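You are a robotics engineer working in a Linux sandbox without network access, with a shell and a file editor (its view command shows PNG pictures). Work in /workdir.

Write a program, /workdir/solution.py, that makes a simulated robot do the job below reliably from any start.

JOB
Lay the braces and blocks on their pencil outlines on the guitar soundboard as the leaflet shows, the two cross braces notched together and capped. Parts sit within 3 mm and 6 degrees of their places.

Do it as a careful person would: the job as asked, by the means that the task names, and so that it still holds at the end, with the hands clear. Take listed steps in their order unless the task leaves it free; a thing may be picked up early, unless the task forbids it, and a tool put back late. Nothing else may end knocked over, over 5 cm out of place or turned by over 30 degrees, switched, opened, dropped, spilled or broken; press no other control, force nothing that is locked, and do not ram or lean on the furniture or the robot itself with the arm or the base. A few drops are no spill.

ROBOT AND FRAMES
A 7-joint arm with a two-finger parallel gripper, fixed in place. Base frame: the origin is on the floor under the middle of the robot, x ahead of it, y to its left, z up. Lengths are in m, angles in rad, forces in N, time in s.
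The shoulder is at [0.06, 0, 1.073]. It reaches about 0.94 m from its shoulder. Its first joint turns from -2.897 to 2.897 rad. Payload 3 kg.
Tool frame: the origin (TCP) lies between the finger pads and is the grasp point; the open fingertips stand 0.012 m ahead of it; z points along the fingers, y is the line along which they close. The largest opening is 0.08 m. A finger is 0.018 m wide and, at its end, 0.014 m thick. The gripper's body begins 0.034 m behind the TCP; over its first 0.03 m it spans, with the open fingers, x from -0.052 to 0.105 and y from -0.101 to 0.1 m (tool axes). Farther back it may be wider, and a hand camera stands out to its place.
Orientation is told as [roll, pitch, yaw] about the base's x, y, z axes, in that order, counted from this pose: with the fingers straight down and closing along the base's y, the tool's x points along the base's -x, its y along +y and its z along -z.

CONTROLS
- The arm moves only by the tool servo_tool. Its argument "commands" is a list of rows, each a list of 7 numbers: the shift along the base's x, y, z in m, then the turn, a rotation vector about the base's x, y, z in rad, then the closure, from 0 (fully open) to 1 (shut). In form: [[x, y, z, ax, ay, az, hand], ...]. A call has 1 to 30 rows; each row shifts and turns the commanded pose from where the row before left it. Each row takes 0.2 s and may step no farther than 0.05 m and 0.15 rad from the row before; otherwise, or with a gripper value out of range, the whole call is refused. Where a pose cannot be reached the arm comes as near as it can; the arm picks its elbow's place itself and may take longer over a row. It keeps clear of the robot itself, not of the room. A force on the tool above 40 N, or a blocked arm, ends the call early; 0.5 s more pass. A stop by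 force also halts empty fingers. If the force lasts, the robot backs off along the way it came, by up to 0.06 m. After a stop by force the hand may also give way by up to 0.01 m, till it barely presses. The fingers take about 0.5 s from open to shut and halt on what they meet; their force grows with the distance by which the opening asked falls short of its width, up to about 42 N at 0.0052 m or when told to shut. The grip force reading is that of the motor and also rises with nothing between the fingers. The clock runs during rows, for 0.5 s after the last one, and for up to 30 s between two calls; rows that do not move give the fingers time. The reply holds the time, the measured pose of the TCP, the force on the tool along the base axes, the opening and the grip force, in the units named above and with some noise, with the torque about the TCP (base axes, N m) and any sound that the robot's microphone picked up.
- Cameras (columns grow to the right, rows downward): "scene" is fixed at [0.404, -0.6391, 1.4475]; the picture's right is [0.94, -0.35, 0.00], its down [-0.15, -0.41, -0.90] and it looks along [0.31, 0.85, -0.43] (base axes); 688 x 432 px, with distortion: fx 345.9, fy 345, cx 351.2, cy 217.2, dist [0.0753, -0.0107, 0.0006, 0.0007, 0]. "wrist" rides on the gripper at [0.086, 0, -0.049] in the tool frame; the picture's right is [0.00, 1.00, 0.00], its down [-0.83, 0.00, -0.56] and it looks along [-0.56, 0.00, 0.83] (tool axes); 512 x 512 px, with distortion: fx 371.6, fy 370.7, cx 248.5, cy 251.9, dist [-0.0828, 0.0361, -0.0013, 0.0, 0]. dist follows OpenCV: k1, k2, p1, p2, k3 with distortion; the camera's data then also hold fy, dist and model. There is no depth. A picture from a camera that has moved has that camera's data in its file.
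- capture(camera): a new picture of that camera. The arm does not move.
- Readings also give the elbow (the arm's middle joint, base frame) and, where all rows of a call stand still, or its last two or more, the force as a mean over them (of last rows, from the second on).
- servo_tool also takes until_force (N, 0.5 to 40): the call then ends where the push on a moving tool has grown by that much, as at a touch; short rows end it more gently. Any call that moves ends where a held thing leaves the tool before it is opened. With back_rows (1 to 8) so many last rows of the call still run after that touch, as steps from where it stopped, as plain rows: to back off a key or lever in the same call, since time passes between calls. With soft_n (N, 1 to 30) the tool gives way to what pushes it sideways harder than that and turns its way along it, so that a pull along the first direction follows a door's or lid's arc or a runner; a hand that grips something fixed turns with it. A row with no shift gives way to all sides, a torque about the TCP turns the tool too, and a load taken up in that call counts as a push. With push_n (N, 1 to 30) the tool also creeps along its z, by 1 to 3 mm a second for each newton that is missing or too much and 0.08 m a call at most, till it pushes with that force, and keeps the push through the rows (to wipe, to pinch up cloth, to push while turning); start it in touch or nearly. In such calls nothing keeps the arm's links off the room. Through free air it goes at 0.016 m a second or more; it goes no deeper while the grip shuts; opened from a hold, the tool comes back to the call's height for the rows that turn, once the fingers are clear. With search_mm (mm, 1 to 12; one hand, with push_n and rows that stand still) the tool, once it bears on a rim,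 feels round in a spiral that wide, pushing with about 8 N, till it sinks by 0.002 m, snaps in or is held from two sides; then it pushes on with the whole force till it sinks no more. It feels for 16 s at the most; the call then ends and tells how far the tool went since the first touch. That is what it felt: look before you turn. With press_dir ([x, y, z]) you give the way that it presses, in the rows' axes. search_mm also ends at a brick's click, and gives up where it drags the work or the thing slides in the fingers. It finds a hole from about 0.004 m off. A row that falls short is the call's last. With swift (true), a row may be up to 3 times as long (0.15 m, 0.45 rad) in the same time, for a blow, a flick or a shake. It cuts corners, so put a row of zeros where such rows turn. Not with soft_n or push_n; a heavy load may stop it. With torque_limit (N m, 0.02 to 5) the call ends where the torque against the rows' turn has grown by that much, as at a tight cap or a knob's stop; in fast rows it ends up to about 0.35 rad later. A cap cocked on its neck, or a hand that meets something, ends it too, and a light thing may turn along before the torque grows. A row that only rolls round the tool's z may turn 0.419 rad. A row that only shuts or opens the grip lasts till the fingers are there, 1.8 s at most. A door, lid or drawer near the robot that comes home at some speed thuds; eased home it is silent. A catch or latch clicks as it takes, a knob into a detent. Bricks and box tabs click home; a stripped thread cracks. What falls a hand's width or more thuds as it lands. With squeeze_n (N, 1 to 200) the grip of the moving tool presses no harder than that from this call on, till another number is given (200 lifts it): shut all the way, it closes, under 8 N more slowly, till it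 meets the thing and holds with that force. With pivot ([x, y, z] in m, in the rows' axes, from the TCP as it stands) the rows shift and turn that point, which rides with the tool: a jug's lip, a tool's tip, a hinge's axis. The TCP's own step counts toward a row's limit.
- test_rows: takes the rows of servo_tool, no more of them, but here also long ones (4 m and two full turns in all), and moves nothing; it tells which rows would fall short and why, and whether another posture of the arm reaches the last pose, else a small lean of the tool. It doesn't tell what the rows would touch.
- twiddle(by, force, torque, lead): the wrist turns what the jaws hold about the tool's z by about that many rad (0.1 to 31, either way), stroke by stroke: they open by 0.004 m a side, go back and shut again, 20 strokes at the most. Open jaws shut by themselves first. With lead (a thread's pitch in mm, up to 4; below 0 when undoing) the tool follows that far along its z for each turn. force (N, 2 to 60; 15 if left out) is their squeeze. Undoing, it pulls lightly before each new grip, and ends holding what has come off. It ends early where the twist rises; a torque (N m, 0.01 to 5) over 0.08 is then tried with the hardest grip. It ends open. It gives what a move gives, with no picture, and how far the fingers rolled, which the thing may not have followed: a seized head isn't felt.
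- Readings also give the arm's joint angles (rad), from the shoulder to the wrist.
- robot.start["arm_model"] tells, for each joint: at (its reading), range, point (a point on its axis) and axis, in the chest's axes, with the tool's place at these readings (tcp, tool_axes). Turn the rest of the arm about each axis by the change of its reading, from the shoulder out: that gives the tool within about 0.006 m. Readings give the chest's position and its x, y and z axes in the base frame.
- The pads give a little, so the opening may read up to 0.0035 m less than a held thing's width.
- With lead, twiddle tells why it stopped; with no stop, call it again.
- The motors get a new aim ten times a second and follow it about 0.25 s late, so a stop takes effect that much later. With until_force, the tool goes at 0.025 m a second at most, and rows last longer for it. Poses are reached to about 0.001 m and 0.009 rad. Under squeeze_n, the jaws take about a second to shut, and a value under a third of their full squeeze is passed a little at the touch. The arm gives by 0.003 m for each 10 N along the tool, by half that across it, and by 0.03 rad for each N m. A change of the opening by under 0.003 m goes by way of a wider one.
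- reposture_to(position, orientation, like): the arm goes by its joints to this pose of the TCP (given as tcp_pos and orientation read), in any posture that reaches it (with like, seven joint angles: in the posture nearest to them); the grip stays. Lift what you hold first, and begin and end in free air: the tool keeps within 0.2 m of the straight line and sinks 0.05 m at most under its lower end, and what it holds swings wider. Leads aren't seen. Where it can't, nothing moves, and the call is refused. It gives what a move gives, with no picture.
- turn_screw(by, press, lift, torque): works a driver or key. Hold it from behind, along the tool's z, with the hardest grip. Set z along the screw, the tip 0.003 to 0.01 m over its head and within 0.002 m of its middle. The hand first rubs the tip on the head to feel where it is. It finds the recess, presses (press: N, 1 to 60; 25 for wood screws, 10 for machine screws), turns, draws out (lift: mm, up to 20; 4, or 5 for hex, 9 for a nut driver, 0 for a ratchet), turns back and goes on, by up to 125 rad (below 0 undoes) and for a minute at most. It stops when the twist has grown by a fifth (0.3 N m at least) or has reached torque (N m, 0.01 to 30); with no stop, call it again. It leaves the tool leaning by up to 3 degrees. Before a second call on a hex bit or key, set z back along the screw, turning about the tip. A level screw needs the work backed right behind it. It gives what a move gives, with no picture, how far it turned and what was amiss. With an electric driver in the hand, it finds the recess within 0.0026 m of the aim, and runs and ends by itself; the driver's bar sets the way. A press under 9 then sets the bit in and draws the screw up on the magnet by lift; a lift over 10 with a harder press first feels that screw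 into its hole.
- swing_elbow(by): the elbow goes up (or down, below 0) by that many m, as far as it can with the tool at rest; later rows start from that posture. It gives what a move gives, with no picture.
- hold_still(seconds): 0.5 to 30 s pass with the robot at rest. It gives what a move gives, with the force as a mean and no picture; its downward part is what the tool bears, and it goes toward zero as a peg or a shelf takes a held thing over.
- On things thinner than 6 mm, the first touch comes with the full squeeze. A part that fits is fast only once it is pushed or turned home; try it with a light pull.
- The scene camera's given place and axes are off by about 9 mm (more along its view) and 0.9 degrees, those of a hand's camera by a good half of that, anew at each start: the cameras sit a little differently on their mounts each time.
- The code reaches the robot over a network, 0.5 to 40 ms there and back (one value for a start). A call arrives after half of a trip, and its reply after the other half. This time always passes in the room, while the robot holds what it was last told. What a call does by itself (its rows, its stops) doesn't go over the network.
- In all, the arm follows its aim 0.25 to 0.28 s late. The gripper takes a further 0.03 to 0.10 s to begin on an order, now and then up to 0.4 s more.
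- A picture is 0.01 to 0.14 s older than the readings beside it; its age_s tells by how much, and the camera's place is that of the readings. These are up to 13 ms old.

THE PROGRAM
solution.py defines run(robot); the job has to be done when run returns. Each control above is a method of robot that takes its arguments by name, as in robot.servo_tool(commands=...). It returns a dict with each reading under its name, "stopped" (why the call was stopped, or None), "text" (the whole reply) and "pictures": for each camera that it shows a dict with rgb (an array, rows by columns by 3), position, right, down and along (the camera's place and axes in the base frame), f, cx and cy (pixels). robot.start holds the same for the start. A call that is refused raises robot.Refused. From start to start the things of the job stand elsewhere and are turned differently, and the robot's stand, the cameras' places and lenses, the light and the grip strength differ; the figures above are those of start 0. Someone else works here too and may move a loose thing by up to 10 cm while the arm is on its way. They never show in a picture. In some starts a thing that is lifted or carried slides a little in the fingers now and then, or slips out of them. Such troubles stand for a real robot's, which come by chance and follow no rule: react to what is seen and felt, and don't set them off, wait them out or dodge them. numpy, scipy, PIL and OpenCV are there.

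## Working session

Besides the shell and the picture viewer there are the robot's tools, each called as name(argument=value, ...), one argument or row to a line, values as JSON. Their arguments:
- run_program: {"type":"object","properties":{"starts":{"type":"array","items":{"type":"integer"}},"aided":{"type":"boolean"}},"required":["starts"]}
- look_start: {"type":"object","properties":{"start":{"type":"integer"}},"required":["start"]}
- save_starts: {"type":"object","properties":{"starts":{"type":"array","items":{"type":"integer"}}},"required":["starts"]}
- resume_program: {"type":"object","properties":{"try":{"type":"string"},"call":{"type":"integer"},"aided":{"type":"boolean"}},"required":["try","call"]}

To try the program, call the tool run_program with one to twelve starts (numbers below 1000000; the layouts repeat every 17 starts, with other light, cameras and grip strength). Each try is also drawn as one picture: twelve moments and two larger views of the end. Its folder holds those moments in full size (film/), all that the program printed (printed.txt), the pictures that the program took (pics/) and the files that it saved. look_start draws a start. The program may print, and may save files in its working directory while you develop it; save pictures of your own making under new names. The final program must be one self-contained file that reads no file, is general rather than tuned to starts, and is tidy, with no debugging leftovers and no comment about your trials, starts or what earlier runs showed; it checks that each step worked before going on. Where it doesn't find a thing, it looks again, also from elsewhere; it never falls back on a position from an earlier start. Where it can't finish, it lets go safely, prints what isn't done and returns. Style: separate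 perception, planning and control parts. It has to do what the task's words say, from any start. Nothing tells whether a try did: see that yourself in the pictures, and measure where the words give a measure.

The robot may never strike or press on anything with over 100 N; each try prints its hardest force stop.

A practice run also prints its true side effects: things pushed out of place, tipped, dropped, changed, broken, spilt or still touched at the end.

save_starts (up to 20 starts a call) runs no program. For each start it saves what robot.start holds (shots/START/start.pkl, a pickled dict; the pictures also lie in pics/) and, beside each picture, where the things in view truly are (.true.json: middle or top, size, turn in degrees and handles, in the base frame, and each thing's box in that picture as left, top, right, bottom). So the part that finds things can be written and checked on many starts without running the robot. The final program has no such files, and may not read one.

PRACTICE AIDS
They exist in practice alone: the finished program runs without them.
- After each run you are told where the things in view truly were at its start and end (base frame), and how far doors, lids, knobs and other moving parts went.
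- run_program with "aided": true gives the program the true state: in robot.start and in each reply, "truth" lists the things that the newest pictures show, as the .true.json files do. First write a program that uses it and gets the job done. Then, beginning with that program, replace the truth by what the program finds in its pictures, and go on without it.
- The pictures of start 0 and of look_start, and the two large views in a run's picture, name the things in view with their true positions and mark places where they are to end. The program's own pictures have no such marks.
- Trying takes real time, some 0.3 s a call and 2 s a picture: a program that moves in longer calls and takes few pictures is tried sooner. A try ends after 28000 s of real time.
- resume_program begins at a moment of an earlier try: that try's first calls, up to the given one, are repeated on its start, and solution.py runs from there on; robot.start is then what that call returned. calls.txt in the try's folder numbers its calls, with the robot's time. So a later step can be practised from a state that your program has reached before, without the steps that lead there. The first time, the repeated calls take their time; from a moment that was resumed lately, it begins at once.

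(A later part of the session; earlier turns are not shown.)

```bash
cd /workdir && cat src/50_reach.py && sed -n 1,260p src/55_room.py
```

```text
# ======================================================================================
# Planning: what the arm reaches, and where to look from
# ======================================================================================

def azimuth(point):
    return np.arctan2(point[1] - SHOULDER[1], point[0] - SHOULDER[0])


def heading_and_lean(tool):
    """The tool's turn about the vertical, as the wrist unwinds it, and its lean after that."""
    axes = tool @ FINGERS_DOWN
    middle = azimuth(tool[:3, 3]) + np.pi / 4
    heading = middle + wrap(np.arctan2(axes[1, 0] - axes[0, 1], axes[0, 0] + axes[1, 1]) - middle)
    return heading, rotation_vector(turn(z=-heading) @ axes)


def tool_pose(position, heading, lean=(0, 0, 0)):
    return shift(*position) @ turn(z=heading) @ turn(*lean) @ FINGERS_DOWN


def between(start, end, step=0.045, angle=0.13):
    """Tool poses on the straight way from start (left out) to end."""
    (first, lean_first), (last, lean_last) = heading_and_lean(start), heading_and_lean(end)
    swing = np.hypot(last - first, np.linalg.norm(lean_last - lean_first))
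    count = int(np.ceil(max(np.linalg.norm(end[:3, 3] - start[:3, 3]) / step, swing / angle, 1e-6)))
    return [tool_pose(start[:3, 3] + t * (end[:3, 3] - start[:3, 3]), first + t * (last - first),
                      lean_first + t * (lean_last - lean_first))
            for t in np.arange(1, count + 1) / count]


def stood_off(tool):
    """The tool pose, shifted away from the robot as far as the folded arm needs to move at ease."""
    outward, along = unit((tool[:3, 3] - SHOULDER) * (1, 1, 0)), tool[:3, 2]
    wrist = tool[:3, 3] - 0.207 * along - 0.088 * unit(outward - along * (outward @ along)) - SHOULDER
    missing = np.sqrt(max(0.235 ** 2 - wrist[2] ** 2, 0)) - wrist @ outward
    return shift(*max(missing, 0) * outward) @ tool


class Kinematics:
    """Where the arm is for a tool pose, in its plain posture with the elbow up."""

    LOW = np.array([-2.6, -1.5, -0.1, 0.62, -1.5, 0.0, -3.55])
    HIGH = np.array([2.6, 1.6, 0.1, 3.02, 1.5, 2.8, 2.0])

    def __init__(self, start):
        model, chest = start["arm_model"], np.array(start["chest position"])
        self.zero, self.axes = np.array(model["at"]), unit(np.array(model["axis"]))
        self.points = chest + model["point"]
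        self.tool = frame(chest + model["tcp"], np.array(model["tool_axes"]).T)
        self.missed = []            # tool poses that the real arm didn't get to

    def forward(self, joints):
        """The tool's pose, and each joint's axis and a point on it."""
        moved, axes, points = np.eye(4), [], []
        for axis, point, change in zip(self.axes, self.points, joints - self.zero):
            axes.append(moved[:3, :3] @ axis)
            points.append(apply(moved, point))
            spin = cv2.Rodrigues(axis * change)[0]
            moved = moved @ frame(point - spin @ point, spin)
        return moved @ self.tool, np.array(axes), np.array(points)

    def posture(self, tool):
        """The joint angles for this tool pose; None where the arm doesn't get there."""
        if (not 0.15 < np.linalg.norm(tool[:3, 3] - 0.207 * tool[:3, 2] - SHOULDER) < 0.81
                or any(np.abs((tool - pose) * (0.1, 0.1, 0.1, 1)).max() < 0.015 for pose in self.missed)):
            return None
        bearing, free = azimuth(tool[:3, 3]), [0, 1, 3, 4, 5, 6]
        joints = np.array([bearing, 0.4, 0, 1.8, 0, 1.0, bearing - heading_and_lean(tool)[0]])
        for _ in range(14):
            reached, axes, points = self.forward(joints)
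            gap = np.r_[tool[:3, 3] - reached[:3, 3], rotation_vector(tool @ inverse(reached))]
            if np.abs(gap).max() < 0.002:
                return joints
            slopes = np.c_[np.cross(axes, reached[:3, 3] - points), axes].T[:, free]
            step = np.linalg.solve(slopes.T @ slopes + 1e-4 * np.eye(6), slopes.T @ gap)
            joints[free] += step * min(1, 0.6 / np.abs(step).max())
            joints = np.clip(joints, self.LOW, self.HIGH)
        return None

    def forearm(self, joints):
        """Points along the forearm and through the wrist."""
        _, axes, points = self.forward(joints)
        return np.vstack([np.linspace(points[3], points[5], 6), points[5] + np.outer((-0.07, 0.07), axes[5])])


def viewpoints(eye, target, heading):
    """Tool poses that put the camera at eye, aimed at target; the handiest first."""
    axis = unit(np.asarray(target) - eye)
    right = unit(np.cross(axis, (0.8, 0.6, 0.0)) if abs(axis[2]) > 0.9 else np.cross(axis, UP))
    camera = frame(eye, np.array([right, np.cross(axis, right), axis]).T)
    tools = [camera @ turn(z=roll) @ inverse(CAMERA_SEAT) for roll in np.arange(0, 2 * np.pi, np.pi / 8)]
    costs = [abs(turned - heading) + 2 * np.linalg.norm(lean) for turned, lean in map(heading_and_lean, tools)]
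    return [tools[i] for i in np.argsort(costs) if tools[i][2, 2] < -0.6]


def aimed_at(target, distance, heading, pitch):
    """The tool pose whose camera sees target from this distance."""
    tool = tool_pose((0, 0, 0), heading, (0, pitch, 0))
    return shift(*(target - apply(tool @ CAMERA_SEAT, (0, 0, distance)))) @ tool


# ======================================================================================
# Planning: clearances, routes and grasps
# ======================================================================================

def box_points(x_range, y_range, z_range, spacing):
    """Points on the surface of a box."""
    ticks = [np.linspace(low, high, int(abs(high - low) / spacing) + 2) for low, high in (x_range, y_range, z_range)]
    points = np.stack(np.meshgrid(*ticks, indexing="ij"), axis=-1)
    outer = np.ones(points.shape[:3], bool)
    outer[1:-1, 1:-1, 1:-1] = False
    return points[outer]


@functools.cache
def finger_points(shut, opening):
    """The room (tool frame) that the fingers need between two openings."""
    tip = box_points((-0.0095, 0.0095), (shut / 2 + 0.001, opening / 2 + 0.0155), (-0.010, FINGERTIP), 0.003)
    root = box_points((-0.013, 0.013), (shut / 2 + 0.001, opening / 2 + 0.028), (-0.034, -0.012), 0.005)
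    return np.vstack([tip, root, tip * (1, -1, 1), root * (1, -1, 1)])


HAND_BODY = np.vstack([box_points((-0.056, 0.109), (-0.105, 0.105), (-0.07, -0.034), 0.006),
                       box_points((-0.06, 0.06), (-0.06, 0.06), (-0.26, -0.07), 0.015)])
ARM_GIRTH = 0.075 * unit(box_points((-1, 1), (-1, 1), (-1, 0), 0.45) - (0, 0, 0.01))


class Room:
    """A height map of the bench with the parts on it."""

    def __init__(self, bench, parts):
        self.bench, self.heights = bench, bench.ground.copy()
        self.to_board = inverse(bench.board)
        for part in parts:
            local = apply(self.to_board @ part.pose, part.shape.skin(0.7 * MM))
            np.maximum.at(self.heights, self.cells(local), local[:, 2])

    def berth(self):
        """The heights down to which the fingers keep a good distance from the parts."""
        return widened(np.where(self.heights > self.bench.ground, self.heights + 2 * MM, np.float32(-1)), 3)

    def cells(self, local):
        grid = self.bench.grid
        return tuple(np.clip(np.round((local[:, :2] - grid.origin) / grid.cell).astype(int),
                             0, np.array(grid.shape) - 1).T)

    def gap(self, pose, points, heights=None):
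        """How far the points, given in this pose's frame, can sink before one of them touches."""
        local = apply(self.to_board @ pose, points)
        return (local[:, 2] - (self.heights if heights is None else heights)[self.cells(local)]).min()

    def admits(self, tool, shut, opening):
        return self.gap(tool, finger_points(shut, opening)) > 0.7 * MM and self.gap(tool, HAND_BODY) > 3 * MM

    def crowds(self, tool, shut, opening):
        return self.gap(tool, finger_points(shut, opening), self.berth) < 0

    def reached(self, arm, *tools):
        """Whether the arm gets to all these poses with its forearm clear."""
        return all((joints := arm.posture(tool)) is not None
                   and self.gap(np.eye(4), (arm.forearm(joints)[:, None] + ARM_GIRTH).reshape(-1, 3)) > 0
                   for tool in tools)

    def worked_at(self, arm, tool):
        """Whether the arm gets to this pose from above."""
        return self.reached(arm, tool, shift(z=LIFT) @ tool, overlooking(tool))


LIFT = 0.025                # how far the tool goes straight up from a grasp


def overlooking(tool):
    return stood_off(shift(z=0.06) @ tool)


def plan_route(arm, room, start, goal, points):
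    """Tool poses from start to goal: up, across and down, as low as is safe.

    points (tool frame) are all that moves with the tool.  None if no route is in reach.
    """
    margin, first, last = 0.025, heading_and_lean(start), heading_and_lean(goal)
    middle = apply(room.bench.board, (-0.02, 0, start[2, 3] - room.bench.board[2, 3]))
    detours = [[], [tool_pose(goal[:3, 3], *first)], [tool_pose(start[:3, 3], *last)],
               [tool_pose(middle, *first), tool_pose(middle, *last)],
               [tool_pose(middle, first[0]), tool_pose(middle, last[0])]]
    routes = []
    for number, detour in enumerate(detours):
        stops = [start, *detour, goal]
        swept = [start] + [p for a, b in zip(stops, stops[1:]) for p in between(a, b, 0.012, 0.06)]
        height = max([p[2, 3] + margin - gap for p in swept if (gap := room.gap(p, points)) < margin], default=0)
        route = [stood_off(shift(z=max(0, height - p[2, 3])) @ p) for p in stops]
        routes.append((max(height, min(start[2, 3], goal[2, 3])) + 0.01 * number, route))
    for _, route in sorted(routes, key=lambda option: option[0]):
        if room.reached(arm, *(p for a, b in zip(route, route[1:]) for p in between(a, b, 0.08, 0.35))):
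            return route + [goal]
    return None


@dataclass
class Move:
    """A part, how the tool holds it, and where it is then laid down."""
    part: Part
    hold: np.ndarray        # the tool's pose in the part's frame
    goal: np.ndarray
    width: float
    opening: float
    cost: float
    askew: float = 0.0      # how far the pads have to roll the part as they shut on it
    support: Part = None    # the block that it is laid on

    @property
    def pick(self):
        """The tool's pose at the grip; from the side it is a little high, so that the part rolls clear of its support."""
        if not self.askew:
            return self.part.pose @ self.hold
        rolled = levelled(self.part) @ self.part.shape.turned(turn(x=self.askew)[:3, :3])
        return rolled @ shift(y=-np.sign(self.askew) * 0.38 * self.part.shape.size[2]) @ self.hold


RELEASE_GAP = 0.005
WIDEST_GRIP = 0.06
EASY = 4.5                  # the cost up to which a move is made without looking for a better way
SLIDE_REACH = 0.006         # a part that is this near to its goal is slid there


@functools.cache
def holds(shape, stance, turning):
    """The ways to hold a part that is to be set down in this stance, the best first.

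    Each is a cost, the width between the fingers and (cost, tool pose) for several depths.
    """
    options = []
    for quarter in range(4):
        facing = inverse(shape.stances[stance]) @ turn(z=quarter * np.pi / 2)
        span, width, _ = np.abs(facing[:3, :3].T) @ shape.size
        if width > WIDEST_GRIP:
            continue
        if shape in BLOCKS and not stance:
            found = block_holds(shape, span, quarter % 2)
        else:
            found = (turning_holds if turning else bar_holds)(shape, facing)
        for cost, tools in found:
            tools = [(extra, facing @ tool @ FINGERS_DOWN) for extra, tool in tools]
            options.append((cost + quarter % 2 * (0.5 if shape in BLOCKS else 3), width,
                            [t for t in tools if apply(inverse(t[1]), shape.corners)[:, 2].min() > -0.03]))
    return sorted(options, key=lambda option: option[0])


def block_holds(shape, span, by_its_ends):
    """Near the top at any lean; for a block that lies flat, also toward the face that is up."""
    for lean, side in itertools.product(np.radians((0, 8, 16, 24, 32, 37, 40, 43, 46, 50, 55)), (1, -1)):
        for offset in span / 2 + np.array([-0.004, 0, 0.003]) if by_its_ends and lean > 0.6 else [0]:
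            yield 6 * lean + offset / 0.03, [(extra, shift(side * offset, 0, shape.size[2] - depth) @ turn(y=side * lean))
                                             for extra, depth in ((0, 0.011), (0.1, 0.005), (0.2, 0.018))]


def bar_holds(shape, facing):
    """With the fingertips down beside the bar; a grip on its top edge or its very end is the last resort."""
    x, y, z = apply(inverse(facing), shape.skin(0.001)).T
    end = x.max()
    inner = [offset for offset in np.arange(-0.14, 0.141, 0.01) if abs(offset) < max(end - 0.012, MM)]
    for offset in inner + [side * (end + out) for side in (1, -1) for out in (-0.006, -0.002, 0.002, 0.004) if end + out > MM]:
        top = min(z[(np.abs(x - offset) < 0.005) & (side * y > y.max() - 0.2 * MM)].max(initial=0) for side in (1, -1))
        deepest = max(MM, 0.2 * top - 0.5 * MM)
        for lean in np.radians((0, -10, 10, -20, 20, -30, -40)):
            for extra, tips in ((0, np.arange(deepest, top - 2.4 * MM, 1.2 * MM)),
                                (EASY, [top - 2 * MM] if top > 2.99 * MM else [])):
                yield (6 * abs(lean) + abs(offset) / 0.015 + extra + EASY * (offset not in inner),
                       [(2.5 * (tip - deepest) / top, shift(offset, 0, tip + 0.0095 * abs(np.sin(lean)))
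                         @ turn(y=lean) @ shift(z=FINGERTIP)) for tip in tips])


def turning_holds(shape, facing):
    """With a corner of the pads on a short part's ends, so that the hand can turn it over."""
    corners = apply(inverse(facing), shape.corners)
    middle = corners[corners[:, 1] > corners[:, 1].max() - 0.1 * MM].mean(axis=0) * (1, 0, 1)
    for lean, side in itertools.product(np.radians((46, 50, 55, 60, 66)), (1, -1)):
        yield lean, [(100 * along - 300 * depth + 1,
                      shift(*middle) @ turn(y=side * lean) @ shift(side * along, 0, FINGERTIP - depth))
                     for along, depth in itertools.product((0.005, 0.0065, 0.008), (0.0007, 0.0015, 0.0025))]


class Grasps:
    """The ways to take a part where it lies and set it down in a stance; the room must not hold the part."""

    def __init__(self, arm, room, part, stance=0):
        self.arm, self.room, self.part = arm, room, part
        self.holds = holds(part.shape, stance, stance != part.stance)
        self.twins = [twin for twin in part.shape.twins
                      if (part.pose @ twin @ inverse(part.shape.stances[stance]))[2, 2] > -0.45]
        self.picks = functools.cache(self.picks)

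    def picks(self, number):
        """(cost, twin, hold, opening) of those holds of one kind that fit the part where it lies."""
        room, picks = self.room, []
        cost, width, depths = self.holds[number]
        for twin, (extra, hold) in itertools.product(self.twins, depths):
            pick = self.part.pose @ twin @ hold
            if pick[2, 2] < -0.5 and abs(pick[2, 1]) < 0.45:
                spare = next((s for s in (0.012, 0.007) if room.admits(pick, width, width + s)), None)
                if spare and room.worked_at(self.arm, pick):
                    picks.append((cost + extra + (spare < 0.01) + room.crowds(pick, width, width + spare) + strain(pick)
                                  + 3 * (1 + pick[2, 2]) + 2 * abs(pick[2, 1]), twin, hold, width + spare))
        return sorted(picks, key=lambda pick: pick[0])

    def any(self, limit=np.inf):
        """Whether the part can be taken at all, or at a cost under this limit."""
        return any(pick[0] < limit for number, (least, _, _) in enumerate(self.holds) if least < limit
                   for pick in self.picks(number))

    def move_to(self, goal, limit=np.inf):
        """The best move that also fits the part at this goal, or None."""
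        room, best = self.room, None
        for number, (least, width, _) in enumerate(self.holds):
            if least >= limit:
                break
            for cost, twin, hold, opening in self.picks(number):
                place = goal @ hold
                cost += strain(place)
                if cost < limit and room.admits(place, width, width + RELEASE_GAP):
                    cost += room.crowds(place, width, width + RELEASE_GAP)
                    if cost < limit and room.worked_at(self.arm, place):
                        best, limit = Move(self.part, twin @ hold, goal @ inverse(twin), width, opening, cost), cost
        return best


def strain(tool):
    """The cost of a wrist that is wound far round, and of an arm that is tightly folded."""
    lifted = shift(z=LIFT) @ tool
    return 0.1 * abs(heading_and_lean(tool)[0] - azimuth(tool[:3, 3]) - 0.6) + 120 * np.linalg.norm(stood_off(lifted) - lifted)


def plan_grasp(arm, room, part, goal, limit=np.inf):
    return Grasps(arm, room, part).move_to(goal, limit)


def roomy_spots(room, size, parts):
    """Level frames where a part of this size has room, the best first."""
    bench, scored = room.bench, []
    taken = np.vstack([apply(inverse(bench.board) @ p.pose, p.shape.skin(0.02))[:, :2] for p in parts]
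                      + [along_outline(WORKBOARD, 0.02)[0]])
    length, width = size[:2] + (0.012, 0.024)
    around = box_points((-length / 2, length / 2), (-width / 2, width / 2), (0, 0.001), 0.004)
    for rank, spot in flat_spots(bench, size):
        corners = placed_outline(spot, rectangle(min(length, 0.12 + 0.3 * length), width))
        if room.gap(bench.board @ spot, around) > -0.5 * MM and apply(spot, around)[:, 0].min() > BENCH_FRONT:
            scored.append((rank - np.linalg.norm(corners[:, None] - taken, axis=2).min(), bench.board @ spot))
    chosen = []
    for _, spot in sorted(scored, key=lambda option: option[0]):
        if len(chosen) < 64 and not any(np.abs((spot - other) * (0.1, 0.1, 0.1, 1)).max() < 0.05 for other in chosen):
            chosen.append(spot)
    return chosen


def flat_spots(bench, size):
    """Level frames at many headings on bare felt, else on the soundboard."""
    foot = rectangle(min(size[0], 0.1 + 0.3 * size[0]) + 0.02, size[1] + 0.02)
    surfaces = [(mat @ shift(z=MAT_Z), 0) for mat in bench.mats] + [(shift(y=-0.11), 1)]
    for (surface, rank), x, y, eighth in itertools.product(surfaces, np.arange(-0.12, 0.121, 0.03),
                                                          np.arange(-0.075, 0.076, 0.015), range(8)):
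```

```bash
cd /workdir && sed -n 261,520p src/55_room.py
```

```text
        spot = surface @ shift(x, y) @ turn(z=eighth * np.pi / 4)
        if np.allclose(bench.ground_at(placed_outline(spot, foot)), spot[2, 3]):
            yield rank, spot


def settlings(size, turned):
    """(cost, pose) of the ways to let a part go; one that is turned over may be left to drop the last bit."""
    if not turned:
        return [(0, np.eye(4))]
    options = []
    for share, drop in itertools.product((0, 0.45, -0.45, 0.7, -0.7), (0, 0.002, 0.004, 0.006)):
        edge, angle = shift(y=-np.sign(share) * size[1] / 2), share * np.arctan2(size[1], size[2])
        if drop == 0 or size[2] < 0.02:
            options.append((2 * abs(share) + 300 * drop, shift(z=drop) @ edge @ turn(x=angle) @ inverse(edge)))
    return sorted(options, key=lambda option: option[0])


def plan_parking(arm, bench, parts, part, stance, suits=lambda pose: True, spots=64):
    """A move that sets the part down on a free spot in this stance, where that suits what is to follow."""
    others, rest = [other for other in parts if other is not part], part.shape.stances[stance]
    grasps, best = Grasps(arm, Room(bench, others), part, stance), None
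    size = np.abs(rest[:3, :3]) @ part.shape.size
    for rank, spot in enumerate(roomy_spots(grasps.room, size, others)[:spots]):
        if best and (rank % 16 == 0 or best.cost < 1):
            break
        for handicap, settling in settlings(size, stance != part.stance):
            move = grasps.move_to(spot @ settling @ rest, best.cost - handicap - 0.3 if best else np.inf)
            if move and suits(spot @ rest):
                best = replace(move, cost=move.cost + handicap)
    return best


SIDE_OPENING = 0.05


def side_grips(arm, room, part, most_askew=45, margin=0.0, ways=(1, -1)):
    """Grips from the side on a fallen bar that lies high up, the flattest first; their goal is left open."""
    width, side = part.shape.size[1], -np.sign(part.pose[2, 1])
    offsets = (0.014, 0.0155, 0.017) if part.shape.size[0] < WIDEST_GRIP else (0.045, 0.034)
    for askew, offset, way, facing in itertools.product(range(24, most_askew + 1, 3), offsets, ways, (0, np.pi)):
        hold = shift(way * offset, 0, FINGERTIP + 0.5 * MM) @ turn(z=facing) @ FINGERS_DOWN
        move = Move(part, hold, None, width, SIDE_OPENING, 1.0, side * np.radians(askew))
        if (room.gap(move.pick, HAND_BODY) > 3 * MM + margin and room.admits(move.pick, width, SIDE_OPENING)
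                and room.worked_at(arm, move.pick)):
            yield move


def plan_side_grip(arm, bench, others, part):
    """The move that takes a fallen bar from the top of a block and stands it on a free spot."""
    room = Room(bench, others)
    for move in itertools.islice(side_grips(arm, room, part), 4):
        for spot in roomy_spots(room, part.shape.size, others):
            move.goal = shift(z=3 * MM) @ spot @ turn(x=np.sign(move.askew) * np.radians(8))
            place = move.goal @ move.hold
            if strain(place) < 0.3 and room.admits(shift(z=2 * MM) @ place, move.width, 0.024) and room.worked_at(arm, place):
                return move
    return None


def perches(part, block):
    """Poses of a fallen part on top of a block, and the ways along it that stick out: a short one lies at a corner."""
    stance, size = part.shape.stances[part.stance], part.shape.size
    balanced = stance @ shift(-part.shape.skin(0.001)[:, 0].mean())
    for heading in np.radians((90, -90, 0, 180) if size[0] < WIDEST_GRIP else (90, -90, 65, -65, 115, -115)):
        top = upright(block).pose @ turn(z=heading) @ shift(z=block.shape.size[2])
        if size[0] >= WIDEST_GRIP:
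            yield top @ balanced, (1, -1)
            continue
        along, across, _ = np.abs(turn(z=heading)[:3, :3]) @ block.shape.size / 2
        for way in (1, -1):
            yield top @ shift(way * (along - 3.5 * MM) * stance[0, 0], (across - size[2] / 2 - MM) * stance[1, 2]) @ balanced, (way,)


def plan_perching(arm, grasps, block, most_askew):
    """The move that lays a fallen part on top of a block, where it can be gripped from the side."""
    for goal, ways in perches(grasps.part, block):
        grips = side_grips(arm, grasps.room, Part(grasps.part.shape, goal), most_askew, 2 * MM, ways)
        if len(list(itertools.islice(grips, 2))) == 2 and (move := grasps.move_to(goal)):
            return replace(move, support=block)
    return None


def plan_raising(arm, bench, parts, part):
    """The next step in standing a fallen part up.

    A block, or a short part on its narrow side, is turned over in the hand.  Any other part goes
    on top of a block, where there is room for the hand to grip it from the side.
    """
    def turning(pose):
        lying = Part(part.shape, pose)
        return plan_parking(arm, bench, others + [lying], lying, int(stance[2, 2] < 0), spots=24)

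    others, stance = [other for other in parts if other is not part], part.shape.stances[part.stance]
    length, width, height = np.abs(stance[:3, :3]) @ part.shape.size
    if part.shape in BLOCKS or length < WIDEST_GRIP and height > width:
        move = turning(part.pose)
        return replace(move, part=part) if move else plan_parking(arm, bench, parts, part, part.stance, turning, spots=16)
    if move := plan_side_grip(arm, bench, others, part):
        return move
    grasps = Grasps(arm, Room(bench, others), part, part.stance)
    if not grasps.any():
        return None
    blocks = sorted((p for p in others if p.shape in BLOCKS), key=lambda p: (p.stance, p.shape is TAIL))
    for block in blocks:
        if abs(block.pose[2, 2]) > 0.999 and (move := plan_perching(arm, grasps, block, 39)):
            return move
    for block, most_askew in itertools.product(blocks, (33, 39)):
        if move := plan_parking(arm, bench, parts, block, 0,
                                lambda pose: plan_perching(arm, grasps, Part(block.shape, pose), most_askew)):
            return move
    return None


def upright(part):
    return Part(part.shape, max((part.pose @ twin for twin in part.shape.twins), key=lambda pose: pose[2, 2]))


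@dataclass
class Drag:
    """A part that the fingers don't get round, and a stroke of the shut fingertips that pulls it into the open."""
    part: Part
    start: np.ndarray
    end: np.ndarray
    goal: np.ndarray
    support = None


def plan_drag(arm, bench, parts, part):
    """Pull the part till it can be gripped: sideways by one end, along its length, or along the workboard's end."""
    room, alone = Room(bench, [other for other in parts if other is not part]), Room(bench, [part])
    if Grasps(arm, room, part, part.stance).any(EASY):
        return None
    level, size = part.level, part.shape.size
    core = (part.shape.skin(0.003) - part.shape.middle) * (1 - 3 * MM / size) + part.shape.middle
    grips = [level @ shift(end * (size[0] / 2 - 0.002)) @ turn(z=np.pi / 2) for end in (1, -1)]
    grips += [level, frame(part.middle, bench.board[:3, :3])]
    for distance, side, grip in itertools.product((0.012, 0.02, 0.035, 0.055, 0.09, 0.13, 0.17, 0.21, 0.25), (1, -1), grips):
        motions = [shift(*side * way * grip[:3, 0]) for way in np.linspace(0, distance, 12)]
        moved = Part(part.shape, motions[-1] @ part.pose)
        if (apply(room.to_board, moved.middle)[0] < BENCH_FRONT + 0.012
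                or min(room.gap(motion @ part.pose, core) for motion in motions) < -MM):
            continue
        tools = (grip @ shift(*aside) @ turn(z=quarter * np.pi / 2) @ FINGERS_DOWN for quarter in range(4)
                 for aside in [(0, 0), *circle(0.002)[::8], *circle(0.004)[::8], *circle(0.006)[::8], *circle(0.008)[::8]])
        starts = (shift(z=-alone.gap(tool, finger_points(0, 0))) @ tool for tool in tools)
        start = next((start for start in starts if all(room.admits(motion @ start, 0, 0.002) for motion in motions)
                      and room.worked_at(arm, start) and room.worked_at(arm, motions[-1] @ start)), None)
        if start is not None and Grasps(arm, room, moved, part.stance).any(EASY):
            return Drag(part, start, motions[-1] @ start, moved.pose)
    return None


def plan_move(arm, bench, parts, loose, part, goal):
    """The next step toward the goal: straight there, by way of a free spot, or to clear the way."""
    def clear_away(other):
        for _ in parts:
            other = next((p for p in parts if p is not other and covers(bench, p, other)), other)
        return plan_parking(arm, bench, parts, other, other.stance) or plan_drag(arm, bench, parts, other)

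    others = [other for other in parts if other is not part]
    room, neighbours = Room(bench, others), [other for other in loose if other is not part]
    if not lies_at(part, goal, SLIDE_REACH):
        for other in neighbours:
            if (covers(bench, other, part)
                    or Room(bench, [other]).gap(goal @ shift(z=MM), widened_skin(part.shape, 0.7 * MM)) < 0):
                return clear_away(other)
    if part.stance:
        return plan_raising(arm, bench, parts, part) or plan_drag(arm, bench, parts, part)
    direct = plan_grasp(arm, room, part, goal)
    if direct and (direct.cost < EASY or lies_at(part, goal, SLIDE_REACH)):
        return direct
    near = [other for other in neighbours if (other.shape in BLOCKS or not direct)
            and min(np.linalg.norm(other.middle[:2] - p[:2]) for p in (part.middle, goal[:3, 3])) < 0.2]
    for other in in_the_way(arm, bench, others, near, part, goal, EASY if direct else np.inf):
        if move := clear_away(other):
            return move
    if Grasps(arm, room, Part(part.shape, goal)).any(EASY):
        direct = plan_parking(arm, bench, parts, part, 0, spots=32,
                              suits=lambda spot: plan_grasp(arm, room, Part(part.shape, spot), goal, EASY)) or direct
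    return direct or plan_drag(arm, bench, parts, part)


def in_the_way(arm, bench, others, movable, part, goal, limit):
    """As few of the movable parts as have to go for the part to be moved to its goal; none if that doesn't help."""
    def enough(gone):
        return gone and plan_grasp(arm, Room(bench, [p for p in others if p not in gone]), part, goal, limit)

    gone = sorted(movable, key=lambda p: np.linalg.norm(p.middle - part.middle))
    if not enough(gone):
        return []
    for other in gone[::-1]:
        if enough(fewer := [p for p in gone if p is not other]):
            gone = fewer
    return gone


def covers(bench, part, other):
    """Whether the part lies over some of the other."""
    if np.linalg.norm(part.middle - other.middle) > (part.shape.size[0] + other.shape.size[0]) / 2 + 0.02:
        return False
    upper, lower = (Room(bench, [p]).heights for p in (part, other))
    return opened((upper > lower + MM) & (lower > bench.ground), 3).any()


def lap(pose):
    """The foot of the notch of a cross brace in this pose."""
    return apply(pose, (NOTCH_AT, 0, 0))


def widened_skin(shape, by):
    return (shape.skin(0.002) - shape.middle) * (1 + np.array([2 * by, 2 * by, 0]) / shape.size) + shape.middle


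def roomy_side(room, move):
    """The small level shift from the goal at which the part comes down clear of its neighbours."""
    skin, fingers = widened_skin(move.part.shape, 3.5 * MM), finger_points(move.width, move.width + 0.003)
    shifts = [np.eye(4)] + [shift(*offset) for radius in (2 * MM, 3.5 * MM) for offset in circle(radius)[::4]]
    return max(shifts, key=lambda aside: min(room.gap(aside @ move.goal, skin), -3 * MM,
                                             room.gap(aside @ move.goal @ move.hold, fingers)))


def plan_view(arm, room, start, eye, target, points):
    """A tool pose whose camera is at eye, or near it, and aimed at target; None if the arm gets to none."""
    outward = unit((eye - SHOULDER) * (1, 1, 0))
    for out, up in sorted(itertools.product(np.arange(-0.3, 0.16, 0.03), (0, 0.04, 0.08)), key=lambda o: np.hypot(*o)):
        for tool in viewpoints(eye + out * outward + up * UP, target, heading_and_lean(start)[0]):
            if np.allclose(stood_off(tool), tool) and room.gap(tool, points) > 0.025 and room.reached(arm, tool):
                return tool
    return None


def centred(part, tool):
    """The part's pose once the pads have shut on it and lined it up between them."""
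    axes = part.pose[:3, :3]
    across = axes[:, np.abs(tool[:3, 1] @ axes).argmax()]
    across = across * np.sign(across @ tool[:3, 1])
    pivot = tool[:3, 3] + across * ((part.middle - tool[:3, 3]) @ across)
    return shift(*tool[:3, 3]) @ turn(*np.cross(across, tool[:3, 1])) @ shift(*-pivot) @ part.pose


def lies_at(part, goal, within):
    """Whether the part's middle is this near to the goal's, and it is hardly turned against it."""
    gap = part.middle - apply(goal, part.shape.middle)
    turned = min(np.linalg.norm(rotation_vector(inverse(goal) @ part.pose @ twin)) for twin in part.shape.twins)
    return (np.hypot(*gap[:2]) < within and abs(gap[2]) < 2 * MM
            and turned < min(0.03 * within / MM, 3 * within / part.shape.size[0]))
```

```bash
cd /workdir && cat src/60_control.py src/65_scout.py
```

```text
# ======================================================================================
# Control: the arm and the hand
# ======================================================================================

class Arm:
    """Moves the tool through poses, and keeps the last readings.

    Rows are steps of the commanded pose, which the robot doesn't tell; aim is an estimate
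    of it, drawn toward the measured pose after each call.
    """

    def __init__(self, robot):
        self.robot, self.kinematics = robot, Kinematics(robot.start)
        self.reading = robot.start
        self.aim = self.pose
        self.closure = max(0.0, 1 - self.opening / FULL_OPENING)
        self.held_width = None

    @property
    def pose(self):
        axes = Rotation.from_euler("xyz", self.reading["orientation"]).as_matrix()
        return frame(self.reading["tcp_pos"], axes) @ FINGERS_DOWN

    @property
    def opening(self):
        return self.reading["width"]

    def error(self, goal):
        """The shift and the turn that are left to the goal."""
        return goal[:3, 3] - self.pose[:3, 3], rotation_vector(goal @ inverse(self.pose))

    def send(self, path, **options):
        """One call along a path that begins at the aim; tells why it was stopped, if it was."""
        rows = [[*(b[:3, 3] - a[:3, 3]), *rotation_vector(b @ inverse(a)), self.closure] for a, b in zip(path, path[1:])]
        self.reading = self.robot.servo_tool(commands=np.array(rows).tolist(), **options)
        stopped, (gap, spin) = self.reading["stopped"], self.error(path[-1])
        travel = np.abs(path[-1] - path[0]).max()
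        if stopped or np.linalg.norm(gap) > 4 * MM or np.linalg.norm(spin) > 0.03:
            share = 1
        else:
            share = 0 if travel == 0 else 0.35 if travel < 0.03 else 0.1
        self.aim = frame(path[-1][:3, 3] - share * gap, (turn(*-share * spin) @ path[-1])[:3, :3])
        if self.held_width and ("left the tool" in (stopped or "") or self.opening < 0.4 * self.held_width):
            self.held_width = None
            raise Dropped("the part slipped out of the fingers")
        return stopped

    def follow(self, poses, step=0.045, **options):
        """Go through the poses on straight lines; tells why it was stopped, if it was."""
        for _ in range(12):
            path, reached = [self.aim], 0
            for pose in poses:
                path += between(path[-1], pose, step)
                reached += len(path) <= 31
            stopped = self.send(path[:31], **options)
            poses = poses[reached:]
            if stopped or not poses:
                return stopped
        raise FellShort("the arm makes no headway")

    def go(self, poses, step=0.045):
        """Move through free air."""
        for last_try in (False, True):
            stopped = self.follow(poses, step)
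            if stopped:
                raise Trouble(f"the arm was stopped: {stopped}")
            gap, spin = self.error(poses[-1])
            if np.linalg.norm(gap) < 0.008 and np.linalg.norm(spin) < 0.06:
                return
            if last_try or np.linalg.norm(gap) > 0.04:
                self.kinematics.missed += poses[-1:] * (not self.tangled)
                raise FellShort("the arm fell short")
            poses = poses[-1:]

    def rise(self, height, step=0.006):
        self.follow([shift(z=height) @ self.aim], step)

    def travel(self, route, step=0.045):
        """Go along a route leg by leg, keeping the elbow up."""
        for goal in route:
            legs = between(self.aim, goal, 0.35, 1.3)
            for pose in legs if np.abs(goal - self.aim).max() > 0.003 else []:
                self.go([pose], step)
                _, shoulder, swing, elbow = self.reading["joint angles"][:4]
                if abs(swing) > 0.7 and abs(np.sin(swing) * shoulder) > 0.1 and elbow < 2.9:
                    self.try_to(self.robot.swing_elbow, by=0.3)

    def try_to(self, control, **arguments):
        """Call a control that changes the arm's posture; tells whether it was taken."""
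        try:
            self.reading = control(**arguments)
        except self.robot.Refused:
            return False
        self.aim = self.pose
        return True

    @property
    def tangled(self):
        """Whether the joints have drifted far from the plain posture."""
        return abs(self.reading["joint angles"][2]) > 1.5

    def untangle(self, bearing):
        """Go up into free air, and into the plain posture over the bench at this bearing."""
        home = tool_pose(apply(turn(z=bearing), (0.42, 0, -0.07)) + SHOULDER, bearing + 0.5)
        self.rise(LIFT)
        self.follow([stood_off(shift(z=max(0, 0.95 - self.pose[2, 3])) @ self.aim)], 0.03)
        self.follow([shift(*home[:3, 3] - self.aim[:3, 3]) @ self.aim], 0.03)
        if not self.try_to(self.robot.reposture_to, position=home[:3, 3].tolist(), orientation=[0, 0, bearing + 0.5],
                           like=self.kinematics.posture(home).tolist()):
            self.follow([home], 0.03)

    def settle(self, goal, within, tries=5):
        """The joints stick a little, so nudge the tool till it rests near enough."""
        for _ in range(tries):
            self.go([goal])
            gap, spin = self.error(goal)
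            if np.abs(gap).max() < within and np.abs(spin).max() < 0.008:
                return

    def feel(self, goal, force, step=0.001):
        """Creep toward the goal till something bears on the tool; tells whether something did."""
        return self.follow([goal], step, until_force=force) is not None

    def open_to(self, opening):
        self.closure, self.held_width = float(np.clip(1 - opening / FULL_OPENING, 0, 1)), None
        self.send([self.aim] * 3)

    def shut(self, squeeze):
        self.closure = 1.0
        if self.send([self.aim] * 5, squeeze_n=squeeze):
            self.send([self.aim] * 5)
        self.held_width = self.opening

    def move_to(self, goal, room, points, step=0.045):
        """Travel to the goal over all that is in the room; points are what moves with the tool."""
        for last_try in (False, True):
            if last_try or self.tangled:
                self.untangle(azimuth(room.bench.board[:3, 3]))
            route = plan_route(self.kinematics, room, self.aim, goal, points)
            try:
                if route is None:
                    raise FellShort("there is no way for the arm")
                return self.travel(route, step)
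            except FellShort:
                if last_try:
                    raise

    def hand_points(self):
        return np.vstack([HAND_BODY, finger_points(0, round(self.opening, 2) + 0.005)])

    def picture(self):
        self.send([self.aim] * 2)
        return View(self.robot.capture(camera="wrist")["pictures"]["wrist"], self.pose, self.opening)


# ======================================================================================
# Control: taking the camera round
# ======================================================================================

CRISP_ENOUGH = 0.3


class Scout:
    """Looks with the hand camera, and keeps what is known of the bench and the parts."""

    def __init__(self, arm):
        self.arm, self.parts, self.doubted, self.mirages = arm, [], [], []
        self.calibration = self.board = self.bench = None

    def others(self, part):
        return [other for other in self.parts if other is not part]

    def room(self, without=None):
        return Room(self.bench, self.others(without))

    def find_board(self):
        """Find the soundboard in the scene camera's picture, then measure it from all sides."""
        arm = self.arm
        scene = View(arm.robot.start["pictures"]["scene"])
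        for aside in (0.9, -0.9, None):
            try:
                self.measure_board(find_soundboard(scene, shift(SHOULDER[0], 0, USUAL_HEIGHT), 0.85)[1])
                return
            except Trouble:
                if aside is None:
                    raise
            arm.travel([shift(z=0.1) @ arm.aim, tool_pose(SHOULDER + apply(turn(z=aside), (0.4, 0, 0.1)), aside)])
            scene = View(arm.robot.capture(camera="scene")["pictures"]["scene"])

    def measure_board(self, board):
        arm, bearing = self.arm, azimuth(board[:3, 3])
        arm.travel([shift(z=max(0, 1.08 - arm.pose[2, 3])) @ arm.pose, aimed_at(board[:3, 3], 0.38, bearing, 0.45)])
        views = [arm.picture()]
        score, board = find_soundboard(views[0], board, 0.12)
        if score < 0.4:
            raise Trouble("the soundboard isn't in view")
        for distance, heading, pitch in [(0.26, -1.5, 0), (0.22, -0.6, 0.45), (0.22, 0.3, 0), (0.26, 1.5, 0),
                                         (0.30, 2.9, 0.1), (0.24, 1.2, 0.5)]:
            arm.travel([aimed_at(board[:3, 3], distance, bearing + heading, pitch)])
            views.append(arm.picture())
        self.calibration = Calibration(views, board)
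        self.board = self.calibration.board
        self.bench = Bench(self.board)

    def picture(self):
        view = self.calibration.correct(self.arm.picture())
        self.bench.mark_relief(view)
        return view

    def look(self, eye, target):
        """The view from about there, in a list; the list is empty if the arm can't get there."""
        arm, room = self.arm, self.room()
        tool = plan_view(arm.kinematics, room, arm.aim, eye, target, arm.hand_points())
        try:
            if tool is not None:
                arm.move_to(tool, room, arm.hand_points())
                return [self.picture()]
        except FellShort:
            pass
        return []

    def look_round(self, axes, distance, bearings):
        """Views of a level frame's origin from these sides."""
        return [view for bearing in bearings for view in
                self.look(apply(axes @ turn(z=bearing), distance * np.array([0.57, 0, 0.82])), axes[:3, 3])]

    def survey(self, keep=(), height=0.34):
        """Go over the whole bench, and find everything anew but the parts to keep."""
        self.arm.open_to(FULL_OPENING)
        views = []
        for row, x in enumerate((0.13, -0.02, -0.17)):
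            for y in np.linspace(-0.55, 0.55, round(2.04 / height))[::1 - 2 * (row % 2)]:
                views += self.look(apply(self.board, (x, 0.93 * y, height)), apply(self.board, (1.15 * x + 0.03, y, 0)))
        risers, self.bench = self.bench.risers, Bench(self.board, views)
        for view in views:
            self.bench.mark_relief(view)
        for riser in risers:
            self.bench.add_riser(riser)
        self.parts, self.doubted, self.mirages = list(keep), [], []
        self.search(views)

    def search(self, views):
        """Enter the missing parts that these views show."""
        wanted = [shape for shape, _ in PLACES]
        for part in self.parts:
            if part.shape in wanted:
                wanted.remove(part.shape)
        found = find_parts(views, self.bench, wanted, self.parts + self.mirages)
        for part in found:
            self.parts.append(set_level(part, self.bench, 4 * MM) or part)
            self.bench.note_riser_under(self.parts[-1])
        return found

    def search_near(self, point):
        self.arm.open_to(FULL_OPENING)
        axes = shift(*point[:2], self.board[2, 3]) @ turn(z=azimuth(point))
        return self.search(self.look_round(axes, 0.3, (-2.5, -1.3, 0, 1.3, 2.5)))

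    def examine(self, part):
        """Measure a part from three sides; if it is gone, look for it round about.

        What the wide views show again and the close ones don't bear out is a mirage.
        """
        distance = max(0.16, 0.85 * part.shape.size[0]) + part.shape.size[2]
        for _ in range(3):
            views = self.look_round(part.level, distance, (1.9, 0.3, -1.25))
            found = identify(part, views, self.others(part) + self.bench.risers, self.bench)
            if found.fit < CRISP_ENOUGH:
                break
            off_centre = np.linalg.norm(found.middle - part.middle) > 0.015
            part.shape, part.pose, part.sure = found.shape, found.pose, not off_centre
            if part.sure:
                return self.bench.note_riser_under(part)
        self.parts.remove(part)
        if any(overlap(part, other) for other in self.doubted):
            self.mirages.append(part)
        self.doubted.append(part)
        self.search_near(part.middle)
        raise Trouble(f"the {part.shape.name} isn't where it was seen")

    def still_there(self, part):
        """Whether a picture from where the arm is shows the part where it was measured."""
        views, others = [self.picture()], self.others(part) + self.bench.risers
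        check = fit_part(part, views, others, RESTING * 0.1, (10, 6, 4))
        return check.fit > 0.3 and part.shape.distance(slid_into_place(check, views, others).pose, part.pose) < 4 * MM

    def review(self, parts):
        """Those of the parts on the soundboard that views all round it don't show as they were."""
        self.arm.open_to(FULL_OPENING)
        views = [view for y, bearings in ((0.1, (0.2, 1.6, 2.9)), (-0.1, (3.4, -1.6, -0.2)))
                 for view in self.look_round(self.board @ shift(y=y), 0.27, bearings)]
        changed = []
        for part in parts:
            others = self.others(part)
            check = fit_part(fit_part(part, views, others, RESTING, (6, 4)), views, others, RESTING, (3, 2, 1.5), sharp=True)
            if crispness(check, views, others) < CRISP_ENOUGH or not lies_at(check, part.pose, MM):
                changed.append(part)
        return changed
```

```bash
cd /workdir && cat src/67_hands.py src/70_job.py
```

```text
# ======================================================================================
# Control: handling the parts
# ======================================================================================

SQUEEZE = 20
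HOVER = 0.028


class NotchSearch:
    """The odds for where the notches meet, as shifts along the two braces, after each tap."""

    SHIFTS = np.arange(-0.008, 0.0081, 0.0001)

    def __init__(self):
        prior = (1 + np.square(self.SHIFTS / (0.9 * MM))) ** -1.5
        self.odds, self.half_in = np.outer(prior, prior), False

    def best(self):
        chances = ndimage.gaussian_filter(self.odds, 2.5)
        return self.SHIFTS[list(np.unravel_index(chances.argmax(), chances.shape))]

    def missed(self, shifts, half_in):
        """One notch alone lets the brace in halfway; from then on the lower brace follows that way."""
        first, second = 0.9 * np.exp(-np.square((self.SHIFTS - np.array(shifts)[:, None]) / (0.35 * MM)))
        first = first[:, None]
        if not half_in:
            self.odds *= (1 - first) * (1 - second)
        elif self.half_in:
            self.odds *= 1 - first * second - 0.1 * np.maximum(first, second)
        else:
            self.odds *= first * (1 - second) + second * (1 - first) + 0.003
        self.half_in = half_in


class Handler:
    """Picks parts up and lays them down."""

    def __init__(self, arm, scout):
        self.arm, self.scout = arm, scout

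    def carry(self, move):
        """Make the move; a part that can't be laid at its goal goes back to where it was."""
        part = move.part
        held = self.take(move)
        try:
            try:
                self.bring(move, held)
            except Dropped:
                raise
            except Trouble:
                self.put_back(move, held)
                raise
        except Dropped:
            spot = self.arm.pose[:3, 3]
            self.scout.parts.remove(part)
            self.arm.rise(0.05)
            self.scout.search_near(spot)
            raise

    def approach(self, part, pick, opening):
        """Bring the open fingers down on both sides of the part."""
        arm = self.arm
        arm.move_to(overlooking(pick), self.scout.room(), arm.hand_points())
        arm.open_to(opening)
        if not self.scout.still_there(part):
            raise Trouble(f"the {part.shape.name} has been moved")
        if not np.allclose(overlooking(pick)[:2], pick[:2]):
            arm.go([shift(z=LIFT) @ pick], 0.005)
        depth = part.corners[:, 2].max() - apply(pick, finger_points(opening, opening))[:, 2].min()
        above = shift(z=min(0.006 + depth, arm.pose[2, 3] - pick[2, 3])) @ pick
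        if not (touched := arm.feel(above, 5, 0.005)):
            arm.settle(above, 0.8 * MM)
            touched = arm.feel(pick, 3, 0.002) or arm.error(pick)[0][2] < -MM and arm.feel(pick, 3, 0.002)
        if touched and arm.error(pick)[0][2] < -2 * MM:
            arm.rise(LIFT)
            raise Trouble(f"the fingers met something over the {part.shape.name}")

    def take(self, move):
        """Grip the part; gives its pose in the tool's frame."""
        arm, part = self.arm, move.part
        self.approach(part, move.pick, move.opening)
        arm.shut(SQUEEZE)
        widest = np.hypot(*part.shape.size[1:]) if move.askew else move.width
        if not move.width - 3.5 * MM < arm.opening < widest + 1.5 * MM:
            self.let_go(move.opening)
            raise Trouble(f"the fingers didn't shut on the {part.shape.name}")
        return inverse(move.hold) if move.askew else inverse(arm.pose) @ centred(part, arm.pose)

    def bring(self, move, held):
        arm, part, room = self.arm, move.part, self.scout.room(without=move.part)
        place = move.goal @ inverse(held)
        lower = next((other for other in self.scout.parts if part.shape is UPPER and other.shape is LOWER
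                      and np.linalg.norm(lap(other.pose) - lap(move.goal)) < SLIDE_REACH), None)
        if lies_at(part, move.goal, SLIDE_REACH):
            self.slide(place)
        elif lower:
            over = shift(*(lap(lower.pose) - lap(move.goal))[:2]) @ place
            self.lift_to(shift(z=HOVER) @ over, room, held, part)
            self.mate(over, np.array([move.goal[:3, 0], lower.pose[:3, 0]]))
            self.slide(place)
        else:
            aside = roomy_side(room, move)
            self.lift_to(shift(z=HOVER) @ aside @ place, room, held, part)
            self.set_down(place, aside)
        part.pose = shift(z=move.goal[2, 3] - (arm.pose @ held)[2, 3]) @ arm.pose @ held
        if lower:
            lower.pose = shift(*(lap(part.pose) - lap(lower.pose))[:2]) @ lower.pose
        spare = next((s for s in (0.012, 0.008) if room.admits(place, move.width, move.width + s + 0.002)
                      and not room.crowds(place, move.width, move.width + s)), RELEASE_GAP)
        self.let_go(max(move.width, arm.opening) + spare)

    def put_back(self, move, held):
        """Set the held part down where it was taken, or failing that, right under the hand."""
        arm, part = self.arm, move.part
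        place = part.pose @ inverse(held)
        try:
            self.lift_to(shift(z=HOVER) @ place, self.scout.room(without=part), held, part)
        except FellShort:
            place = shift(z=self.scout.board[2, 3] + BENCH_Z - (arm.pose @ held)[2, 3]) @ arm.pose
        arm.feel(shift(z=-0.006) @ place, 2.5, 0.002)
        part.pose = arm.pose @ held
        self.let_go(move.opening)

    def lift_to(self, goal, room, held, part):
        arm = self.arm
        arm.rise(LIFT, 0.005)
        arm.move_to(goal, room, np.vstack([arm.hand_points(), apply(held, part.shape.skin(0.003))]), 0.03)

    def set_down(self, place, aside):
        arm = self.arm
        touched = arm.feel(shift(z=0.005) @ aside @ place, 3, 0.002)
        for _ in range(4):
            height = arm.pose[2, 3] - place[2, 3] + 0.003 if touched else 0.005
            arm.settle(shift(z=height) @ place, 0.6 * MM)
            touched = arm.feel(shift(z=-0.006) @ place, 2.5)
            if np.abs(arm.error(place)[0][:2]).max() < 0.8 * MM:
                break

    def slide(self, place):
        """Shift the held part to its place while it barely clears the soundboard."""
        arm = self.arm
        for _ in range(4):
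            gap, spin = arm.error(place)
            if np.abs(gap[:2]).max() < 0.5 * MM and abs(spin[2]) < 0.01:
                break
            arm.settle(shift(z=1.5 * MM - gap[2]) @ place, 0.4 * MM)
            arm.feel(shift(z=-0.003) @ place, 2.5)

    def mate(self, place, directions):
        """Tap the upper cross brace on the lower one till both notches take."""
        arm, search, height = self.arm, NotchSearch(), HOVER - 0.006
        for _ in range(40):
            target = shift(*search.best() @ directions) @ place
            arm.settle(shift(z=height) @ target, 0.4 * MM, tries=4)
            arm.feel(shift(z=-0.003) @ target, 3)
            gap = -arm.error(place)[0]
            if gap[2] < 3.5 * MM:
                return
            search.missed(np.linalg.solve(directions[:, :2].T, gap[:2]), half_in=gap[2] < 12 * MM)
            height = gap[2] + 0.002
        raise Trouble("the notches don't meet")

    def drag(self, drag):
        arm = self.arm
        self.approach(drag.part, shift(z=0.003) @ drag.start, 0)
        if arm.feel(shift(z=-0.003) @ drag.start, 2.5):
            arm.follow([shift(*(drag.end - drag.start)[:3, 3]) @ arm.aim], 0.002, push_n=4)
            drag.part.pose = drag.goal
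        arm.rise(LIFT)
        arm.open_to(FULL_OPENING)

    def let_go(self, opening):
        self.arm.open_to(min(opening, FULL_OPENING))
        self.arm.rise(LIFT)


# ======================================================================================
# The job
# ======================================================================================

TRIES = 24                  # steps that are spent on one place before it is given up
CLOSE, CLOSE_ENOUGH = 1.3 * MM, 2.1 * MM


class Job:
    def __init__(self, robot):
        self.arm = Arm(robot)
        self.scout = Scout(self.arm)
        self.handler = Handler(self.arm, self.scout)
        self.laid = {}
        self.tries, self.layings = [0] * len(PLACES), [0] * len(PLACES)
        self.moves = self.surveys = 0

    def work(self):
        """Lay all parts, then look them over and put them right till nothing more needs moving."""
        self.scout.find_board()
        self.scout.survey()
        self.fill_places()
        for _ in range(5):
            moves = self.moves
            self.review()
            self.fill_places()
            if self.moves == moves:
                return

    def fill_places(self):
        while (number := self.next_place()) is not None:
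            self.tries[number] += 1
            try:
                self.step(number)
            except Trouble as trouble:
                print(f"Trying again: {trouble}.")
                if isinstance(trouble, Dropped):
                    self.review()
            self.laid = {n: part for n, part in self.laid.items() if part in self.scout.parts}

    def review(self):
        """Look the laid parts over; those that may have changed are no longer counted as laid."""
        changed = self.scout.review(list(self.laid.values())) if self.laid else []
        for number in [n for n, part in self.laid.items() if part in changed]:
            del self.laid[number]
            self.tries[number] = min(self.tries[number], TRIES - 2)

    def next_place(self):
        """The first open place in the leaflet's order that can be worked on."""
        for number, (shape, _) in enumerate(PLACES):
            if (number not in self.laid and self.tries[number] < TRIES
                    and (shape not in ON_THE_LAP or number - 1 in self.laid)):
                return number
        return None

    def step(self, number):
        """Measure the part for this place, and move it on unless it lies there."""
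        scout, (shape, place) = self.scout, PLACES[number]
        goal = scout.board @ place
        part = self.choose(number, goal)
        scout.examine(part)
        if part.shape is not shape:
            return
        if lies_at(part, goal, CLOSE if self.layings[number] < 2 else CLOSE_ENOUGH):
            self.laid[number], self.layings[number] = part, 2
            return
        measured = [part]
        while True:
            loose = [p for p in scout.parts if not any(p is q for n, q in self.laid.items() if n < number)]
            move = plan_move(self.arm.kinematics, scout.bench, scout.parts, loose, part, goal)
            if move is None:
                self.tries[number] += 5
                raise Trouble(f"there is no way to hold the {shape.name}")
            unmeasured = [p for p in (move.part, move.support) if p and p not in measured]
            if not unmeasured:
                break
            scout.examine(unmeasured[0])
            measured.append(unmeasured[0])
        self.laid = {n: p for n, p in self.laid.items() if p is not move.part}
        self.moves += 1
        (self.handler.drag if isinstance(move, Drag) else self.handler.carry)(move)
        self.layings[number] += lies_at(part, goal, SLIDE_REACH)

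    def choose(self, number, goal):
        """The nearest loose part that is, or may be, of the place's shape; the bench is searched if none is known."""
        shape = PLACES[number][0]
        kin = next((group for group in (*LOOKALIKES, NOTCHES) if shape in group), ())
        for searched in (False, True):
            parts = [p for p in self.scout.parts if p not in self.laid.values()
                     and (p.shape is shape or p.shape in kin and not p.sure)
                     and not any(lies_at(p, self.scout.board @ place, SLIDE_REACH)
                                 for n, (other, place) in enumerate(PLACES) if n != number and other is p.shape)]
            if parts:
                return min(parts, key=lambda p: (p.shape is not shape, np.linalg.norm(p.middle - goal[:3, 3])))
            if not searched:
                self.surveys += 1
                self.scout.survey(self.laid.values(), 0.26 if self.surveys % 2 else 0.31)
        self.tries[number] += 5
        raise Trouble(f"no {shape.name} is in sight")


def run(robot):
    job = Job(robot)
    try:
        job.work()
    except Trouble as trouble:
        print(f"Stopped: {trouble}.")
    undone = [shape.name for number, (shape, _) in enumerate(PLACES) if number not in job.laid]
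    print("Not laid: " + ", ".join(undone) if undone else "All parts lie on their outlines.")
```

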